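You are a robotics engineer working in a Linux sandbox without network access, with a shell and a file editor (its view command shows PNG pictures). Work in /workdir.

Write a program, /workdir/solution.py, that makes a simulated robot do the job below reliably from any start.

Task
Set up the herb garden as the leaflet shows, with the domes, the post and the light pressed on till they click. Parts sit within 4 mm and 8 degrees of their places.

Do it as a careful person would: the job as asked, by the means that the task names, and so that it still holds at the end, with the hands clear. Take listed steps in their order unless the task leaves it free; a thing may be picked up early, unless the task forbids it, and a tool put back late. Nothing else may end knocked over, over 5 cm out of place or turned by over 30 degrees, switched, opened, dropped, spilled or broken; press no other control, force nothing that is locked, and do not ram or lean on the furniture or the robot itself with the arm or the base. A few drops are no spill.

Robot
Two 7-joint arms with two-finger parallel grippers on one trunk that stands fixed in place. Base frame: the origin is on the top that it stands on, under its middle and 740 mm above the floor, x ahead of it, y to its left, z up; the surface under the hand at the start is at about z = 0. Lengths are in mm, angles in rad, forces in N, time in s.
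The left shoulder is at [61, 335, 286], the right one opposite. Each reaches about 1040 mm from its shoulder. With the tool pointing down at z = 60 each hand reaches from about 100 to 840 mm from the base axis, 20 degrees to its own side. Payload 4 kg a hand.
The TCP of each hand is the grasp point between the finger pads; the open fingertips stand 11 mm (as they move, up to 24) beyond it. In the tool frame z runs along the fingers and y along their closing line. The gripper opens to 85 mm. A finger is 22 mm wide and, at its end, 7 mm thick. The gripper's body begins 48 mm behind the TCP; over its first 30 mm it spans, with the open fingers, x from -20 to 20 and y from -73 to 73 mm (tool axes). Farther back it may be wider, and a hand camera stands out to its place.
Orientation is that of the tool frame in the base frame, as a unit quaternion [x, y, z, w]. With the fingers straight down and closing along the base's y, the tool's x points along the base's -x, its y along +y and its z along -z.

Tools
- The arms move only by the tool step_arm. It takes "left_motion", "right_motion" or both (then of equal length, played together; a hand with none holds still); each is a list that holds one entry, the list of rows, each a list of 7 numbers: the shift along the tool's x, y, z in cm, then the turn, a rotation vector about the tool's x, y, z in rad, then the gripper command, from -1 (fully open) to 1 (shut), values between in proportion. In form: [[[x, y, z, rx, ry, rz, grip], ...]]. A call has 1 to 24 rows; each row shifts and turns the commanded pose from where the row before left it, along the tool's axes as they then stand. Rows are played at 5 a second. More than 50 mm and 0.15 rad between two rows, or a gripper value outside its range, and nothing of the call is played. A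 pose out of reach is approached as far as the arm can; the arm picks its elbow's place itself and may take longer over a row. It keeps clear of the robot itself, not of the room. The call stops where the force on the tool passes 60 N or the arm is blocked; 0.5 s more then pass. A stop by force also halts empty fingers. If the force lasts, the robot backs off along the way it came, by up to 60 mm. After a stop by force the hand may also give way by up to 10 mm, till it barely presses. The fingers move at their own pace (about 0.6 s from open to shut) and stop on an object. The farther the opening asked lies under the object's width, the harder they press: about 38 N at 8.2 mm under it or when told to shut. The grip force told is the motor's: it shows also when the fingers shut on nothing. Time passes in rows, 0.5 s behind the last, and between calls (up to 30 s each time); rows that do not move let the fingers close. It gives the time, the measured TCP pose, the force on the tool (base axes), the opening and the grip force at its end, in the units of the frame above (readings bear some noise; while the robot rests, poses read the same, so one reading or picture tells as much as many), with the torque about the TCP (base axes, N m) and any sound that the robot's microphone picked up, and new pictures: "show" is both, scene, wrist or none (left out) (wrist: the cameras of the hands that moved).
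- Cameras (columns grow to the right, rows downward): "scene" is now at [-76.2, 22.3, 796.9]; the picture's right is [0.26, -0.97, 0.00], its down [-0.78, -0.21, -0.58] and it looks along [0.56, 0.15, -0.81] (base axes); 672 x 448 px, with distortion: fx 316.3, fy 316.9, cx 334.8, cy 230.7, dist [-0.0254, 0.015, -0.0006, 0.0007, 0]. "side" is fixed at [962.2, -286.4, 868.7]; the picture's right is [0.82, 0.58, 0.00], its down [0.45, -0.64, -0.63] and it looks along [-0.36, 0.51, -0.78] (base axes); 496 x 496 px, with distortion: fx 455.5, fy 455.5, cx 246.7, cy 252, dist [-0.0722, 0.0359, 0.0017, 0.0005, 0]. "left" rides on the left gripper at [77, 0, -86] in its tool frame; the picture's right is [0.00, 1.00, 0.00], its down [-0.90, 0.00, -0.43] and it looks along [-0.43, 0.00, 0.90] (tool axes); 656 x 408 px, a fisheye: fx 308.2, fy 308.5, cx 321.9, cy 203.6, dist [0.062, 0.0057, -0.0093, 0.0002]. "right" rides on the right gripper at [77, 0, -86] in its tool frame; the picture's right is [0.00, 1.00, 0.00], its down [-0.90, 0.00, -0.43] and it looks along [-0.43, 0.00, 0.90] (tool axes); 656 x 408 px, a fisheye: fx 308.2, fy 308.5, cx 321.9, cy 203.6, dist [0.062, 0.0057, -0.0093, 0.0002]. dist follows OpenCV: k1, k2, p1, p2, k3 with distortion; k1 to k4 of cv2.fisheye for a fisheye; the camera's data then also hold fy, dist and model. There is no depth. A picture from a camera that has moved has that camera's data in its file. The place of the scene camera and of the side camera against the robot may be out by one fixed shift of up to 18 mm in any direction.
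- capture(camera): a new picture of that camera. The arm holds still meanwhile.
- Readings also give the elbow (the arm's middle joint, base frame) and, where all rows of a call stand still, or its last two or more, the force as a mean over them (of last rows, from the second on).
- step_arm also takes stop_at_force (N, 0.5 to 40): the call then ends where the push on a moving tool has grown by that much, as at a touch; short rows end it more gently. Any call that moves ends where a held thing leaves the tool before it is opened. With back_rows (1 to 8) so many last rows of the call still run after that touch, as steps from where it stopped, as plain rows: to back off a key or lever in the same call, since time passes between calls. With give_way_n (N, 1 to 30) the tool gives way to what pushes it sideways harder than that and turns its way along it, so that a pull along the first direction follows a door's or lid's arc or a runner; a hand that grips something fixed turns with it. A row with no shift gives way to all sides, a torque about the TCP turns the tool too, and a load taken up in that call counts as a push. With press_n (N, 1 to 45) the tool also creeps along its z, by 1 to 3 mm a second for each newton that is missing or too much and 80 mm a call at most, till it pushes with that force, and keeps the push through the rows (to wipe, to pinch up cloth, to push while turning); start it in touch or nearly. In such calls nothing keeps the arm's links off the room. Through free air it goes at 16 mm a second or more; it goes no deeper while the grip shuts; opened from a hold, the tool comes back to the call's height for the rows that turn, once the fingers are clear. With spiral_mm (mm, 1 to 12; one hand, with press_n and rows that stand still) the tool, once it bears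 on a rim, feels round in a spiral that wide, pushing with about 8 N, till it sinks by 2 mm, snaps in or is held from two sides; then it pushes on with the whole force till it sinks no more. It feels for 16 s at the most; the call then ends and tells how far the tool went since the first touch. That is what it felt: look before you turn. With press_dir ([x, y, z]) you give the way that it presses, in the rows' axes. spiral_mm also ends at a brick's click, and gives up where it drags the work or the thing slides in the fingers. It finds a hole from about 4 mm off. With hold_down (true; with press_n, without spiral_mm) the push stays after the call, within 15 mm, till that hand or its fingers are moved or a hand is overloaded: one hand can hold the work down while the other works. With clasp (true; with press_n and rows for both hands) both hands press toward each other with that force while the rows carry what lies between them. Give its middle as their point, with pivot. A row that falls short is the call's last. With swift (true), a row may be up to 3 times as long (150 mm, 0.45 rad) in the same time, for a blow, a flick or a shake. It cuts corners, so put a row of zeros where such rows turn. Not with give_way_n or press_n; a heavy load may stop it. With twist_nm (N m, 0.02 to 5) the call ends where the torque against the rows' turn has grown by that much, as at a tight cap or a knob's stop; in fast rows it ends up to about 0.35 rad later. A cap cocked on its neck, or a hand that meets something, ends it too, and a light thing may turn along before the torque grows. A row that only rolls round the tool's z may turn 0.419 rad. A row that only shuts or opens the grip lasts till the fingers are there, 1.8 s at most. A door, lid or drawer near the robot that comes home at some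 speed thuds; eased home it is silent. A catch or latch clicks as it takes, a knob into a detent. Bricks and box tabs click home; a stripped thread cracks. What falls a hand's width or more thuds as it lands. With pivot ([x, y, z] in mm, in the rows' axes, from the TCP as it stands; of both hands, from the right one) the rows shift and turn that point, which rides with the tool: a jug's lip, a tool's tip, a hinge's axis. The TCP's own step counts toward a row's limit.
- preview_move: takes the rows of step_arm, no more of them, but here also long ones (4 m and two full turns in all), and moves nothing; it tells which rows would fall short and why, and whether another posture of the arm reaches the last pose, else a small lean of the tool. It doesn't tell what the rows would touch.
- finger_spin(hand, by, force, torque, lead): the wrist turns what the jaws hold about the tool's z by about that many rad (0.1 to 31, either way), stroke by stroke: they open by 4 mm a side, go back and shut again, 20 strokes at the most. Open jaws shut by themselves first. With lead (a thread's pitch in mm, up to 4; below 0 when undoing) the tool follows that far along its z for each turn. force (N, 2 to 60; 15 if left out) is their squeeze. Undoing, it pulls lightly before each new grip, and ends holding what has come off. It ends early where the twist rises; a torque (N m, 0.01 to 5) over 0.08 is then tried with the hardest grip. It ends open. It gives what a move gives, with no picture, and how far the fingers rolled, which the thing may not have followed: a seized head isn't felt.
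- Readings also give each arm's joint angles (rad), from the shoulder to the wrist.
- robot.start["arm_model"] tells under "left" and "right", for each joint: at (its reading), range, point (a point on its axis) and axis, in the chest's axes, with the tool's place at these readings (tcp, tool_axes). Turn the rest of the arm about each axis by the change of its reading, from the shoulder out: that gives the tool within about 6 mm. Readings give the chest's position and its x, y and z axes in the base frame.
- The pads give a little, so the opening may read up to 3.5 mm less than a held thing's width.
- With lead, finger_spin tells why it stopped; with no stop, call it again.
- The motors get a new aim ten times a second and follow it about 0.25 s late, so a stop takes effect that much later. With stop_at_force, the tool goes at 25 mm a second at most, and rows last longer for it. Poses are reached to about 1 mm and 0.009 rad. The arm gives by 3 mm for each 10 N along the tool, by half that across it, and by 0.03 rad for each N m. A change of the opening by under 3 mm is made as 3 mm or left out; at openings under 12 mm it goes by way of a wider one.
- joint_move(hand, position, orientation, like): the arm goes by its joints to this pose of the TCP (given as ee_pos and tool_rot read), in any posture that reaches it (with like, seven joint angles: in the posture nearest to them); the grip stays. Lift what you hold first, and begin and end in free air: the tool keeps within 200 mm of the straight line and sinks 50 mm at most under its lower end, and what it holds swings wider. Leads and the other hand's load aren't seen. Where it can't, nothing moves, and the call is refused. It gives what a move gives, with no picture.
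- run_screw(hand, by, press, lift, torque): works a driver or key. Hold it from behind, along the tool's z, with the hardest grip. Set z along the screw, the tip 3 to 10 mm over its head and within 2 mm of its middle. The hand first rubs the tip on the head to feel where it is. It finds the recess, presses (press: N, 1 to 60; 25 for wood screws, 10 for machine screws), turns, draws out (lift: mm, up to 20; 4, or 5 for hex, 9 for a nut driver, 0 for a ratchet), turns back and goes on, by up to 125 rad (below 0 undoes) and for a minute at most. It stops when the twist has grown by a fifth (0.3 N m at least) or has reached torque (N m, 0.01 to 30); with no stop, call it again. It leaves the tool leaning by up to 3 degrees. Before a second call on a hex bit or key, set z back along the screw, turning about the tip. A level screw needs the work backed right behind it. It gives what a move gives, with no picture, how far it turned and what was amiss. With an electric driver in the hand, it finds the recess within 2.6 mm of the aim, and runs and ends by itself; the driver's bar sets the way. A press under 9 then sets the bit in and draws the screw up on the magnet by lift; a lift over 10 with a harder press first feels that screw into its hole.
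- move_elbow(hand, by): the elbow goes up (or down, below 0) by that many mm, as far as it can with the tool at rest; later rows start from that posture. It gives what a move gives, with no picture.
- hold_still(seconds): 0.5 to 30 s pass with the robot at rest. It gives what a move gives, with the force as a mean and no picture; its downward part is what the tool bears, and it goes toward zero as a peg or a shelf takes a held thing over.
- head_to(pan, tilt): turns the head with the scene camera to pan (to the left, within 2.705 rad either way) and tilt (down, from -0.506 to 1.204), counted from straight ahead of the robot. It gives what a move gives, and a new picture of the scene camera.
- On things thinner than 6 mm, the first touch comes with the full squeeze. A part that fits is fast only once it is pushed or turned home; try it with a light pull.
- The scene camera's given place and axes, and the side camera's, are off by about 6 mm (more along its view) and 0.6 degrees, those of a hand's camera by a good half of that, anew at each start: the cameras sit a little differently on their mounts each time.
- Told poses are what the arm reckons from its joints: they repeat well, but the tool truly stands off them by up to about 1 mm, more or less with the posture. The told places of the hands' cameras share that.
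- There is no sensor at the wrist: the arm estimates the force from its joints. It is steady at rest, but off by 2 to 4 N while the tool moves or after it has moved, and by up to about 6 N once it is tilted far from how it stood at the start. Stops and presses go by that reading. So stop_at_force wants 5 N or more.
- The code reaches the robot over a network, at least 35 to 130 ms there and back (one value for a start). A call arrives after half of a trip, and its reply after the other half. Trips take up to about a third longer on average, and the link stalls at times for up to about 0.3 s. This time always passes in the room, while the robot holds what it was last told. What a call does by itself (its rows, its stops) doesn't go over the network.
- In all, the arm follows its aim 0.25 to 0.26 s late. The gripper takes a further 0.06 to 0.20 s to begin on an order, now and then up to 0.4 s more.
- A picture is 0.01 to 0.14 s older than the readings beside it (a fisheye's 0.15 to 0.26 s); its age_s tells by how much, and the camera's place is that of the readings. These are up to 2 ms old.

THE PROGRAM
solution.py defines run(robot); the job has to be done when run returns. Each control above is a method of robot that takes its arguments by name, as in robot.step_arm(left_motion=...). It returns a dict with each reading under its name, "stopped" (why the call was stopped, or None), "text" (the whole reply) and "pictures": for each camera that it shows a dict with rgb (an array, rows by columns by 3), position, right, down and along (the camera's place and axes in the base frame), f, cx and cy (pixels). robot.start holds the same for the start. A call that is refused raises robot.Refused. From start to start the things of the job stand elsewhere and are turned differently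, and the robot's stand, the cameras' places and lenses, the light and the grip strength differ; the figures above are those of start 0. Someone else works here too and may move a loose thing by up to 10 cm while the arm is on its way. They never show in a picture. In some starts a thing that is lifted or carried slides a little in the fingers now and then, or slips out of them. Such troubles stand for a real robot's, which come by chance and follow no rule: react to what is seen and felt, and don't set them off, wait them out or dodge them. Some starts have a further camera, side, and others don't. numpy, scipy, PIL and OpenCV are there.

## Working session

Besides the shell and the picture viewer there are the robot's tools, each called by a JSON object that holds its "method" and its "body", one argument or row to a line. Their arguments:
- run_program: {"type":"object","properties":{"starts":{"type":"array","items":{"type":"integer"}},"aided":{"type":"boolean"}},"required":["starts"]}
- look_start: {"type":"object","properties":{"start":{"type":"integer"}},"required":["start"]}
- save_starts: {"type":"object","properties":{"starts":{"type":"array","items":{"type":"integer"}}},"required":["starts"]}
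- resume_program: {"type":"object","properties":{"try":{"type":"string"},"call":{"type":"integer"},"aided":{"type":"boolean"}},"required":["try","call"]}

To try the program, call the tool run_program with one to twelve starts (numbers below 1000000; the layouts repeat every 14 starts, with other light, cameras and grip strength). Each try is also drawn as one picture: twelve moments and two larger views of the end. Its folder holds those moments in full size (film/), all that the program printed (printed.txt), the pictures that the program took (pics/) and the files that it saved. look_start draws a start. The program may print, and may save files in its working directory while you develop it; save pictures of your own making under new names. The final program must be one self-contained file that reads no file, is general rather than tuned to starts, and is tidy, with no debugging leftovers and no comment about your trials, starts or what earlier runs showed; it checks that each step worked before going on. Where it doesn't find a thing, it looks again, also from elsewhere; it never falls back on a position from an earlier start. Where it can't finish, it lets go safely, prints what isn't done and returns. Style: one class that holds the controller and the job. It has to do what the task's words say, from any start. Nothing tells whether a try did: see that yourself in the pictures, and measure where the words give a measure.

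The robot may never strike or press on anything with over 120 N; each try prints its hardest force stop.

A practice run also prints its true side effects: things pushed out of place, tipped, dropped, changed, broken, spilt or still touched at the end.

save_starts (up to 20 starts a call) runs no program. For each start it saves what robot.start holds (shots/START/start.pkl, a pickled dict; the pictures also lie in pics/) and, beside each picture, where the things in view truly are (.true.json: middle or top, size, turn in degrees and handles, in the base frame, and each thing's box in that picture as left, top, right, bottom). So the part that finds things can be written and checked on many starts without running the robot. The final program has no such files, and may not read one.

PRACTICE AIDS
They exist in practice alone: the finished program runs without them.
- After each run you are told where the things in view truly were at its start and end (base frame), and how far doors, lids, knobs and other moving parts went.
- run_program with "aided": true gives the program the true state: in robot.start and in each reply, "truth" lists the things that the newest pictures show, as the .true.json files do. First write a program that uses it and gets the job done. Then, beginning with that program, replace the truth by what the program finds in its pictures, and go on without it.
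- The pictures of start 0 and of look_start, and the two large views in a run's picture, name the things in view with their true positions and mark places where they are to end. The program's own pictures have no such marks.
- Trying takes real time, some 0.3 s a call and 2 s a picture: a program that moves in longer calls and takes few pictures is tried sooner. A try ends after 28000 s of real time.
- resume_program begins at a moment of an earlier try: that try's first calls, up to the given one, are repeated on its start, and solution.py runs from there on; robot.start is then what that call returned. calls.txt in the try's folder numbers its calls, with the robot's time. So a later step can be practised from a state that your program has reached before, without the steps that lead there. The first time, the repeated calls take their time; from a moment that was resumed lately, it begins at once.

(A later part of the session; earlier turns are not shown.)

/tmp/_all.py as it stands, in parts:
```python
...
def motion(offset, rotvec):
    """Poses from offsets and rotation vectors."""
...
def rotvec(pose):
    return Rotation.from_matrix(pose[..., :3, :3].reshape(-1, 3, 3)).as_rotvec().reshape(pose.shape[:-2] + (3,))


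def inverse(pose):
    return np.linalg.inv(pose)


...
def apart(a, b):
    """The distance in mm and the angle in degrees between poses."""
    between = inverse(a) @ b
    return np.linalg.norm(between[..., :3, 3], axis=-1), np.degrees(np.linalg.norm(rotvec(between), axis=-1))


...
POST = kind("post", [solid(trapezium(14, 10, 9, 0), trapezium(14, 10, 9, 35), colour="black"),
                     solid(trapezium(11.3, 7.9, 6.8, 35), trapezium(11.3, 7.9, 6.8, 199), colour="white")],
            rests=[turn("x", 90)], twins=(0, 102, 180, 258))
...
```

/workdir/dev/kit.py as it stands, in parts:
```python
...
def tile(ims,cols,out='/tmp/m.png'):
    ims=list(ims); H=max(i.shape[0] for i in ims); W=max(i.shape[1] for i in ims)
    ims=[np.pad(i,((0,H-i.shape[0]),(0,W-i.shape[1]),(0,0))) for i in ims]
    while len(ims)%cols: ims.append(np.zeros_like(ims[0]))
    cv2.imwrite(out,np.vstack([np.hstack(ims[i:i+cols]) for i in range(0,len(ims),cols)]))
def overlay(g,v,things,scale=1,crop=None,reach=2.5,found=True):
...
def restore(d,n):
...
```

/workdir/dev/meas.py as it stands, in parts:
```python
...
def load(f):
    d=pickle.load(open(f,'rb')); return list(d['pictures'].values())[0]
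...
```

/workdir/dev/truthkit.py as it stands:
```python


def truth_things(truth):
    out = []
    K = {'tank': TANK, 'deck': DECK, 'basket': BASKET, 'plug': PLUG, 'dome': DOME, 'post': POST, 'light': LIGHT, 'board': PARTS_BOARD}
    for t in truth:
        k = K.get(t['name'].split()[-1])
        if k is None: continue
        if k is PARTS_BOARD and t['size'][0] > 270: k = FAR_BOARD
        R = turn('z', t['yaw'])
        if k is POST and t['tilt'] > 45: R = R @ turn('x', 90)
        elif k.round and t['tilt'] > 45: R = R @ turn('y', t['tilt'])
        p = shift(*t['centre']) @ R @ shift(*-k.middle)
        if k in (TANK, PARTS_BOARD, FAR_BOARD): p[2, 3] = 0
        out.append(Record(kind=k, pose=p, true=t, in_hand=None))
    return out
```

```bash
cd /workdir && grep "far board" runs/023_start*/log.txt | cut -c1-90; cat > /tmp/t9.py <<'E'
exec(open('/workdir/dev/kit.py').read())
ims=[]
for d,n in [('023_start8',103),('023_start8',109),('023_start8',110),('022_start1',81),('023_start2',91),('023_start2',92),('023_start3',74)]:
    g,v,r=restore('/workdir/runs/'+d,n); t=g.held
    v.image=255*(v.image/255)**.8
    ims.append(overlay(g,v,[t],480 if t.kind is POST else 330,[t],found=False))
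tile([np.hstack([np.pad(i,((0,480-i.shape[0]),(0,4),(0,0))) for i in ims[:4]]),np.hstack([np.pad(i,((0,330-i.shape[0]),(0,4),(0,0))) for i in ims[4:]])],1)
E
python /tmp/t9.py
```

```text
runs/023_start0/log.txt:  63.0    far board at [815.4 193.    4.7] tilt 0.0 yaw 179.5 | er
runs/023_start2/log.txt:  68.3    far board at [894.1 210.1   4.7] tilt 0.0 yaw 177.8 | er
runs/023_start3/log.txt:  64.6    far board at [881.4 172.2   4.7] tilt 0.0 yaw 179.6 | er
runs/023_start8/log.txt:  64.6    far board at [890.9 216.5   4.7] tilt 0.0 yaw -0.7 | err
```

View /tmp/m.png

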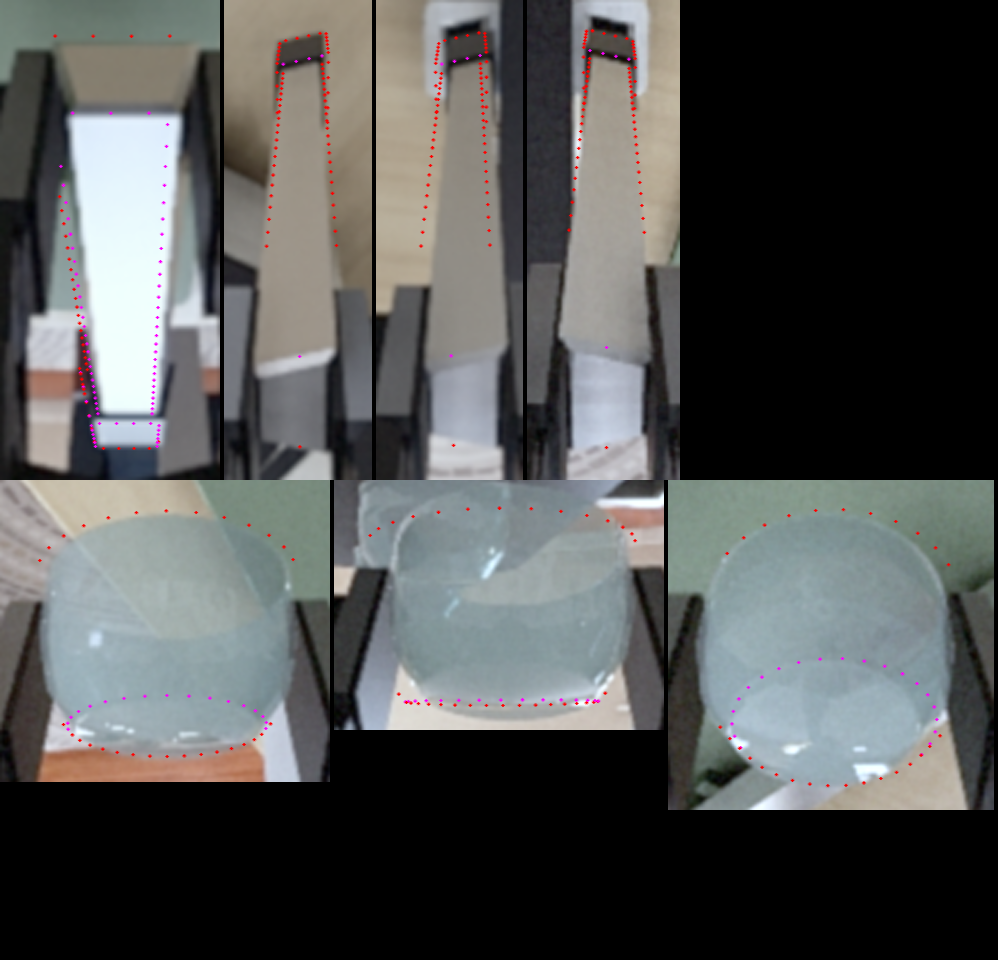

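```bash
cd /workdir && cat > /tmp/t10.py <<'E'
exec(open('/workdir/dev/kit.py').read())
for d in ['023_start8','023_start2']:
    ref=None; out=[]
    for f in sorted(glob.glob(f'/workdir/runs/{d}/v*.pkl')):
        r=pickle.load(open(f,'rb')); p=r['pictures']['left']
        told=motion(p["position"], rotvec(np.c_[p["right"], p["down"], p["along"]]))
        c=inverse(r['tool'])@told
        if ref is None: ref=c; print(c[:3,3],p.keys())
        l,a=apart(ref,c); out.append((l,a,f[-7:-4]))
    print(d,np.median([o[:2] for o in out],0),['%s: %.1f %.2f'%(n,l,a) for l,a,n in out if l>.5 or a>.15])
E
python /tmp/t10.py; grep -n "v109\|v110\|v102\|v103" runs/023_start8/log.txt | cut -c1-180
```

```text
[ 77.17   1.48 -86.12] dict_keys(['position', 'right', 'down', 'along', 'f', 'cx', 'cy', 'fy', 'dist', 'model', 'age_s', 'rgb'])
023_start8 [2.09 0.17] ['001: 1.0 0.13', '002: 0.9 0.23', '003: 2.3 0.20', '004: 2.5 0.20', '005: 1.5 0.07', '006: 2.2 0.10', '007: 2.8 0.19', '008: 3.1 0.27', '009: 2.9 0.30', '010: 2.9 0.26', '011: 3.1 0.29', '012: 2.3 0.17', '013: 2.5 0.16', '014: 2.7 0.22', '015: 2.4 0.23', '016: 2.3 0.11', '017: 2.6 0.13', '018: 2.9 0.26', '019: 0.5 0.17', '020: 1.1 0.24', '021: 2.5 0.22', '022: 2.6 0.17', '023: 2.6 0.21', '024: 3.2 0.28', '025: 3.3 0.17', '026: 2.2 0.19', '027: 2.2 0.17', '028: 1.2 0.17', '029: 3.3 0.32', '030: 1.1 0.29', '031: 2.2 0.24', '032: 2.2 0.07', '033: 1.7 0.16', '034: 2.2 0.16', '035: 1.3 0.17', '036: 1.4 0.15', '037: 1.9 0.15', '038: 2.5 0.15', '039: 2.5 0.24', '040: 2.4 0.25', '041: 1.3 0.07', '042: 1.3 0.11', '043: 1.2 0.10', '044: 2.9 0.27', '045: 2.8 0.29', '046: 2.8 0.15', '047: 1.5 0.20', '048: 1.2 0.14', '049: 1.5 0.12', '050: 2.5 0.33', '051: 2.4 0.28', '052: 2.5 0.26', '053: 0.7 0.15', '054: 3.3 0.22', '055: 2.3 0.37', '056: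 2.4 0.21', '057: 1.6 0.07', '058: 1.8 0.13', '059: 1.7 0.18', '060: 2.9 0.33', '061: 3.0 0.36', '062: 3.1 0.26', '063: 2.9 0.29', '065: 2.2 0.37', '066: 2.7 0.23', '067: 2.1 0.11', '068: 2.1 0.09', '069: 1.8 0.10', '070: 2.3 0.12', '071: 2.3 0.12', '072: 2.3 0.17', '073: 1.6 0.19', '074: 1.8 0.11', '075: 1.7 0.10', '076: 0.8 0.13', '077: 1.2 0.07', '078: 1.5 0.20', '079: 2.5 0.23', '080: 2.2 0.17', '081: 2.2 0.23', '082: 1.3 0.09', '083: 1.0 0.12', '084: 1.3 0.08', '085: 1.4 0.12', '086: 1.7 0.19', '087: 1.7 0.18', '088: 1.4 0.17', '089: 1.8 0.18', '090: 1.7 0.17', '091: 3.3 0.30', '092: 0.5 0.21', '093: 2.8 0.28', '094: 2.1 0.13', '095: 1.9 0.14', '096: 2.0 0.16', '097: 1.7 0.21', '098: 1.7 0.16', '099: 1.6 0.20', '100: 2.6 0.15', '101: 0.9 0.18', '102: 0.6 0.19', '103: 0.7 0.17', '104: 1.3 0.04', '105: 1.0 0.11', '106: 1.1 0.10', '107: 2.9 0.22', '108: 2.9 0.25', '109: 3.1 0.21', '110: 0.7 0.10', '111: 0.8 0.14', '112: 0.9 0.14']
[ 76.32   1.04 -86.99] dict_keys(['position', 'right', 'down', 'along', 'f', 'cx', 'cy', 'fy', 'dist', 'model', 'age_s', 'rgb'])
023_start2 [2.09 0.18] ['001: 0.8 0.09', '002: 0.8 0.09', '003: 2.2 0.19', '004: 2.3 0.13', '005: 1.0 0.18', '006: 1.9 0.20', '007: 2.3 0.13', '008: 2.5 0.16', '009: 2.5 0.11', '010: 2.6 0.12', '011: 2.5 0.18', '012: 1.7 0.08', '013: 2.5 0.13', '014: 0.9 0.23', '015: 1.3 0.08', '016: 2.8 0.22', '018: 1.1 0.15', '019: 0.9 0.10', '020: 2.2 0.16', '021: 2.4 0.21', '022: 1.4 0.18', '023: 2.0 0.20', '024: 2.2 0.09', '025: 2.5 0.14', '026: 2.8 0.17', '027: 2.9 0.08', '028: 2.1 0.05', '029: 2.4 0.30', '030: 2.4 0.31', '031: 2.1 0.25', '032: 1.6 0.22', '033: 1.8 0.18', '034: 1.5 0.18', '035: 1.2 0.22', '036: 2.2 0.21', '037: 1.5 0.07', '038: 2.6 0.24', '039: 2.2 0.25', '040: 2.4 0.15', '041: 2.9 0.18', '042: 2.5 0.11', '043: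 1.5 0.19', '044: 1.6 0.23', '045: 1.9 0.22', '046: 2.3 0.22', '047: 2.7 0.23', '048: 2.3 0.21', '049: 2.7 0.26', '050: 2.5 0.25', '051: 2.4 0.17', '052: 1.0 0.12', '053: 0.6 0.20', '054: 0.7 0.10', '055: 1.7 0.18', '056: 1.6 0.14', '057: 1.6 0.12', '058: 2.1 0.19', '059: 2.5 0.22', '060: 2.5 0.20', '061: 2.2 0.19', '062: 2.4 0.12', '063: 2.3 0.23', '064: 2.8 0.17', '065: 2.7 0.22', '066: 2.7 0.23', '067: 1.7 0.14', '068: 1.9 0.12', '069: 1.8 0.23', '070: 1.4 0.08', '071: 1.5 0.17', '072: 1.7 0.16', '073: 2.5 0.22', '074: 2.6 0.23', '075: 2.5 0.26', '076: 2.6 0.18', '077: 2.1 0.15', '078: 2.5 0.14', '079: 1.9 0.12', '080: 1.9 0.15', '081: 2.1 0.24', '082: 2.6 0.15', '083: 2.5 0.22', '084: 1.8 0.20', '085: 2.1 0.20', '086: 1.9 0.11', '087: 1.6 0.16', '088: 1.5 0.20', '089: 2.4 0.28', '090: 2.4 0.18', '091: 1.7 0.18', '092: 1.4 0.16', '093: 2.1 0.15', '094: 1.7 0.17', '095: 0.9 0.11', '096: 1.2 0.12', '097: 1.1 0.18', '098: 1.9 0.21', '099: 2.2 0.19', '100: 2.4 0.18', '101: 1.4 0.20', '102: 1.0 0.18', '103: 1.2 0.20', '104: 0.8 0.10', '105: 0.7 0.13', '106: 0.8 0.15', '107: 2.7 0.18', '108: 1.8 0.10', '109: 2.4 0.17', '110: 2.7 0.17', '111: 2.9 0.25', '112: 1.1 0.17', '113: 1.6 0.19']
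202: 649.6   follow v102 True agree 0.74->0.74/60 moved [-0.1  0.1  0. ] 0.0 post at [169.4 203.1  24.2] tilt 89.9 yaw -0.2 | err [1.  1.3 0.2] true tilt 90 yaw 0
203: 655.0   in hand v103 agree 0.63/36 w 22.1 [-3.3  0.6  4.5] [-4.1 -0.4  1.8] post at [168.2 209.   66.9] tilt 90.4 yaw -0.5 | err [ 0.8  5.3 -1.1] true tilt 90 yaw 0
213: 693.4   in hand v109 agree 0.60/33 w 12.8 [ 0.  -0.1 -0.1] [ 0.3 -0.1 -0.2] post at [673.6 131.1 143.5] tilt 0.1 yaw 37.7 | err [ 0.3 -0.7 -0.6] true tilt 1 yaw 38
215: 700.9   in hand v110 agree 0.61/35 w 12.8 [-1.   0.3 -1.6] [-2.   2.4  1.5] post at [609.4 180.4 206.4] tilt 3.3 yaw -84.1 | err [ 0.1 -1.4  1.3] true tilt 1 yaw -83
216: 700.9   follow v110 True agree 0.76->0.83/219 moved [-1.  -0.3 -0.5] 0.3 garden
```

```bash
cd /workdir && wc -l dev/src/*.py dev/dbg.py && cat dev/src/a_head.py dev/src/b2_lens.py dev/src/b3_colour.py
```

```text
  191 dev/src/a_head.py
   68 dev/src/b2_lens.py
   44 dev/src/b3_colour.py
  125 dev/src/b_shapes.py
  277 dev/src/c_arm.py
   73 dev/src/d1_look.py
  103 dev/src/d2_fit.py
  280 dev/src/d3_find.py
  127 dev/src/e_plan.py
  302 dev/src/f_job.py
  111 dev/dbg.py
 1701 total
"""Sets up the herb garden with the left arm and the camera on its hand.

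Lengths are in mm and poses are 4 x 4 matrices in the base frame. Every thing has a model made of convex
solids. The models are fitted to the pictures, before and after each grip, and the same solids keep the
hand clear of whatever it isn't meant to touch.
"""
from itertools import product
from types import SimpleNamespace

import cv2
import numpy as np
from scipy.ndimage import gaussian_filter1d
from scipy.spatial import ConvexHull
from scipy.spatial.transform import Rotation


class Record(SimpleNamespace):
    """A bundle of named values that equals only itself."""
    __eq__, __ne__, __hash__ = object.__eq__, object.__ne__, object.__hash__


# ---------------------------------------------------------------- geometry

def unit(v):
    return v / np.maximum(np.linalg.norm(v, axis=-1, keepdims=True), 1e-9)


def shift(x=0.0, y=0.0, z=0.0):
    offset = np.stack(np.broadcast_arrays(x, y, z), -1)
    out = np.tile(np.eye(4), offset.shape[:-1] + (1, 1))
    out[..., :3, 3] = offset
    return out


def motion(offset, rotvec):
    """Poses from offsets and rotation vectors."""
    rotvec = np.asarray(rotvec, float)
    out = np.tile(np.eye(4), rotvec.shape[:-1] + (1, 1))
    out[..., :3, :3] = Rotation.from_rotvec(rotvec.reshape(-1, 3)).as_matrix().reshape(rotvec.shape + (3,))
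    out[..., :3, 3] = offset
    return out


def turn(axis, degrees):
    return motion(0.0, np.radians(degrees)[..., None] * np.eye(3)["xyz".index(axis)])


def rotvec(pose):
    return Rotation.from_matrix(pose[..., :3, :3].reshape(-1, 3, 3)).as_rotvec().reshape(pose.shape[:-2] + (3,))


def inverse(pose):
    return np.linalg.inv(pose)


def apply(pose, points):
    return np.asarray(points, float) @ np.swapaxes(pose[..., :3, :3], -1, -2) + pose[..., None, :3, 3]


def apart(a, b):
    """The distance in mm and the angle in degrees between poses."""
    between = inverse(a) @ b
    return np.linalg.norm(between[..., :3, 3], axis=-1), np.degrees(np.linalg.norm(rotvec(between), axis=-1))


def between(a, b, shares):
    """Poses on the straight way from a to b."""
    shares = np.asarray(shares, float)[:, None]
    step = inverse(a) @ b
    return a @ motion(shares * step[:3, 3], shares * rotvec(step))


def lean(pose):
    """The angle of a pose's z axis from the vertical, in degrees."""
    return np.degrees(np.arccos(np.clip(pose[..., 2, 2], -1, 1)))


def heading_of(pose):
    return np.degrees(np.arctan2(pose[..., 1, 0], pose[..., 0, 0]))


def pointing(x, y, z, heading, tilt=0.0):
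    """A tool pose: fingers down, camera toward the heading, then tilted that way."""
    return shift(x, y, z) @ turn("z", heading) @ turn("y", -np.asarray(tilt)) @ turn("x", 180)


# ---------------------------------------------------------------- solids

def outline(half_x, half_y, radius, z, x=0.0, y=0.0):
    """A level rectangle with rounded corners, anticlockwise."""
    steps = 8 if radius else 1
    angle = (np.arange(4 * steps) + 0.5) * np.pi / 2 / steps
    way = np.c_[np.cos(angle), np.sin(angle)]
    points = np.sign(way) * [half_x - radius, half_y - radius] + way * radius / np.cos(angle[0]) + [x, y]
    return np.c_[points, np.full(len(points), float(z))]


def circle(radius, z, x=0.0):
    return outline(radius, radius, radius, z, x)


def trapezium(near_half, far_half, half_y, z, y=0.0):
    return np.array([[far_half, y + half_y, z], [-far_half, y + half_y, z],
                     [-near_half, y - half_y, z], [near_half, y - half_y, z]], float)


def edge_points(starts, ends, first, second, spacing):
    """Points along edges, each with its edge's direction, its share of the length and both faces' normals."""
    length = np.linalg.norm(ends - starts, axis=1)
    pieces = np.ceil(length / spacing).astype(int)
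    edge = np.repeat(np.arange(len(starts)), pieces)
    share = (np.arange(len(edge)) - np.repeat(np.cumsum(pieces) - pieces, pieces) + 0.5) / pieces[edge]
    along = (ends - starts)[edge]
    return Record(points=starts[edge] + share[:, None] * along, along=along / pieces[edge, None],
                  first=first[edge], second=second[edge])


def solid(*rings, colour=None, spacing=6.0):
    """The convex body through level outlines with equally many corners, given from the bottom up."""
    corner = np.array(rings)
    after = np.roll(corner, -1, 1)
    side = unit(np.cross(after[:-1] - corner[:-1] + after[1:] - corner[1:], corner[1:] - corner[:-1]))
    up = np.tile([0.0, 0.0, 1.0], (1, corner.shape[1], 1))
    faces = np.concatenate([-up, side, up])
    edges = edge_points(*(np.concatenate([level.reshape(-1, 3), rising.reshape(-1, 3)]) for level, rising in
                          ((corner, corner[:-1]), (after, corner[1:]), (faces[:-1], np.roll(side, 1, 1)),
                           (faces[1:], side))), spacing)
    normals = np.vstack([-up[0, 0], side.reshape(-1, 3), up[0, 0]])
    corners = corner.reshape(-1, 3)
    return Record(corners=corners, normals=normals, offsets=(corners @ normals.T).max(0), edges=edges, colour=colour,
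                  low=corners.min(0), high=corners.max(0))


def box(half_x, half_y, z0, z1, radius=0.0, x=0.0, y=0.0, **options):
    return solid(outline(half_x, half_y, radius, z0, x, y), outline(half_x, half_y, radius, z1, x, y), **options)


def lathe(*profile, **options):
    return solid(*(circle(radius, z) for radius, z in profile), **options)


def opening_rim(ring):
    """The edge of an opening in a top face."""
    up = np.tile([0.0, 0.0, 1.0], (len(ring), 1))
    return edge_points(ring, np.roll(ring, -1, 0), up, up, 5.0)


def distance(body, points, limit):
    """A lower bound of the points' distances from a solid, up to the limit."""
    out = np.full(points.shape[:-1], float(limit))
    near = np.all((points > body.low - limit) & (points < body.high + limit), -1)
    if near.any():
        inner = points[near]
        planes = (inner @ body.normals.T - body.offsets).max(1)
        beyond = np.linalg.norm(np.maximum(np.maximum(body.low - inner, inner - body.high), 0), axis=1)
        out[near] = np.minimum(np.where(planes > 0, np.maximum(planes, beyond), planes), limit)
    return out


def thinned(points, spacing):
    return points[np.unique(np.round(points / spacing), axis=0, return_index=True)[1]]


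def skin(solids, spacing):
    """Points that cover the corners and edges of solids."""
    return thinned(np.vstack([body.corners for body in solids] + [body.edges.points for body in solids]), spacing)


def fingertip(opening):
    """How far the fingertips stand beyond the TCP."""
    return np.sqrt(57.15 ** 2 - (opening / 2 - 4.93) ** 2) - 32.05


def finger_solids(opening):
    inner, tip, out = opening / 2, fingertip(opening), []
    for side in (1, -1):
        def ring(half_x, y0, y1, z):
            return outline(half_x, (y1 - y0) / 2, 0, z, y=side * (y0 + y1) / 2)
        out += [solid(ring(11, inner, inner + 12, tip - 37), ring(11, inner, inner + 7.5, tip), spacing=5.0),
                solid(ring(20, inner - 3, inner + 32, tip - 58), ring(20, inner - 3, inner + 32, tip - 45),
                      ring(14, inner, inner + 20, tip - 35), spacing=9.0),
                solid(ring(20, 5, 69, -92), ring(20, inner - 3, inner + 32, tip - 58), spacing=12.0)]
    return out


CAMERA = (77.0, 0.0, -86.0)
PALM = [box(20, 30, -78, -50, spacing=8.0), box(36, 43, -100, -78, spacing=14.0),
        box(22, 22, -119, -75, x=83, spacing=11.0), box(14, 22, -130, -88, x=-51, spacing=11.0),
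        box(45, 45, -175, -140, x=40, spacing=15.0), box(25, 16, -140, -105, x=60, spacing=15.0),
        lathe(*((46, z) for z in (-175, -150, -125, -100)))]
PALM_POINTS = np.vstack([skin(PALM[:-1], 5.0), PALM[-1].corners[::2]])


# ---------------------------------------------------------------- pictures

def to_pixels(lens, local):
    """The fisheye's pixels for points in the camera's frame."""
    off_axis = np.hypot(local[..., 0], local[..., 1])
    angle = np.minimum(np.arctan2(off_axis, local[..., 2]), 1.5)
    scale = angle * np.polyval(lens.curve, angle * angle) / np.maximum(off_axis, 1e-9)
    return lens.centre + lens.focal * scale[..., None] * local[..., :2]


def to_rays(lens, pixels):
    flat = (pixels - lens.centre) / lens.focal
    angle = bent = np.linalg.norm(flat, axis=-1, keepdims=True)
    for _ in range(6):
        angle = bent / np.polyval(lens.curve, angle * angle)
    return np.concatenate([unit(flat) * np.sin(angle), np.cos(angle)], -1)


def project(view, points):
    return to_pixels(view.lens, (points - view.camera[:3, 3]) @ view.camera[:3, :3])


def sample(image, pixels):
    """An image's values between its pixels; zero outside it."""
    flat = pixels.reshape(-1, 2).astype(np.float32)
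    padded = np.zeros((len(flat) // 1024 + 1, 1024, 2), np.float32)
    padded.reshape(-1, 2)[:len(flat)] = flat
    values = cv2.remap(image, padded, None, cv2.INTER_LINEAR)
    return values.reshape(-1, *image.shape[2:])[:len(flat)].reshape(pixels.shape[:-1] + image.shape[2:])


def shadow(view, solids, pose, grow=0):
    """The pixels that solids cover."""
    mask = np.zeros(view.image.shape[:2], np.uint8)
    for body in solids:
        points = apply(pose, np.vstack([body.corners, body.edges.points]))
        ahead = unit(points - view.camera[:3, 3]) @ view.camera[:3, 2] > 0.2
        if ahead.sum() > 2:
            cv2.fillConvexPoly(mask, cv2.convexHull(np.round(project(view, points[ahead])).astype(np.int32)), 1)
    return cv2.dilate(mask, np.ones((2 * grow + 1,) * 2, np.uint8)) if grow else mask


def blocked(eye, points, solids, pose):
    """Whether solids stand between the eye and the points."""
    back = inverse(pose)
    eye, points = apply(back, [eye])[0], apply(back, points)
    way = points - eye
    length = np.linalg.norm(way, axis=1)
    out = np.zeros(len(points), bool)
    for body in solids:
        middle = (body.low + body.high) / 2 - eye
        near = np.flatnonzero(np.linalg.norm(np.cross(way, middle), axis=1) / length
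                              < np.linalg.norm(body.high - body.low) / 2)
        slope = way[near] @ body.normals.T
        with np.errstate(divide="ignore", invalid="ignore"):
            crossing = (body.offsets - 0.3 - body.normals @ eye) / slope
        enter = np.where(slope <= 0, crossing, 0).max(1, initial=0)
        leave = np.where(slope > 0, crossing, 1).min(1, initial=1)
        out[near] |= (enter < leave) & (enter < 1 - 0.5 / length[near])
    return out


def ground(view, pixels, height):
    """Where the rays of pixels meet a level plane."""
    rays = to_rays(view.lens, pixels) @ view.camera[:3, :3].T
    return view.camera[:3, 3] + rays * ((height - view.camera[2, 3]) / np.minimum(rays[..., 2], -0.02))[..., None]


# Each colour's log red/green, log blue/green and log green, how the first two follow the third, and the spreads.
PALETTE = {"wood": ([0.115, -0.215, 4.7], [-0.08, 0.10], [0.035, 0.045, 0.45]),
           "green": ([-0.215, -0.19, 4.2], [0.0, 0.03], [0.04, 0.055, 0.5]),
           "brown": ([0.37, -0.27, 3.15], [0.0, -0.06], [0.10, 0.10, 0.45]),
           "blue": ([-0.17, 0.045, 4.85], [0.0, 0.0], [0.035, 0.04, 0.3]),
           "white": ([-0.02, 0.01, 4.6], [-0.06, 0.05], [0.035, 0.04, 0.55]),
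           "black": ([0.03, 0.03, 2.6], [0.0, 0.0], [0.11, 0.11, 0.38])}


def colour_shares(image):
    """For each colour, how likely each pixel of a white-balanced picture has it."""
    red, green, blue = cv2.split(np.log(image + 6))
    shares = {}
    for name, (middle, slope, spread) in PALETTE.items():
        light = green - middle[2]
        miss = (((red - green - middle[0] - slope[0] * light) / spread[0]) ** 2
                + ((blue - green - middle[1] - slope[1] * light) / spread[1]) ** 2 + (light / spread[2]) ** 2)
        shares[name] = (1 + miss / 8) ** -5
    total = sum(shares.values()) + 3e-4
    return {name: share / total for name, share in shares.items()}


MOUNT_SPREAD = (4, 4, 4, 0.5, 0.5, 0.5)
FLAT = (8, 8, 0.05, 0.03, 0.03, 6)
LOOSE = (8, 8, 4, 8, 8, 10)
IN_SEAT = (1.5, 1.5, 3, 2, 2, 2)
STEADY = (1.5, 1.5, 0.7, 0.05, 0.05, 0.3)
CELL = 5.0
GRID = np.stack(np.meshgrid(np.arange(70, 1180, CELL), np.arange(-140, 470, CELL), np.arange(0, 150, CELL),
                            indexing="ij"), -1).astype(np.float32)


def template(part, rest):
    """Pairs of points for a resting thing, one just inside it and one beside it, and the colour of the first."""
    chance, corners = np.random.default_rng(0), apply(rest, part.corners)
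    inner = chance.uniform(corners.min(0), corners.max(0), (20000, 3))
    angle = chance.uniform(0, 2 * np.pi, len(inner))
    pairs = np.stack([inner, inner + (10 + part.radius / 20) * np.c_[np.cos(angle), np.sin(angle), 0 * angle]], 1)
    coloured = [body for body in part.solids if body.colour]
    depth = np.array([distance(body, apply(inverse(rest), pairs), 20.0) for body in coloured])
    good = np.flatnonzero((depth[:, :, 0].min(0) < -2) & (depth[:, :, 1].min(0) > 4) & (inner[:, 2] < 130))[:160]
    return pairs[good], np.array([list(PALETTE).index(body.colour) for body in coloured])[depth[:, good, 0].argmin(0)]
```

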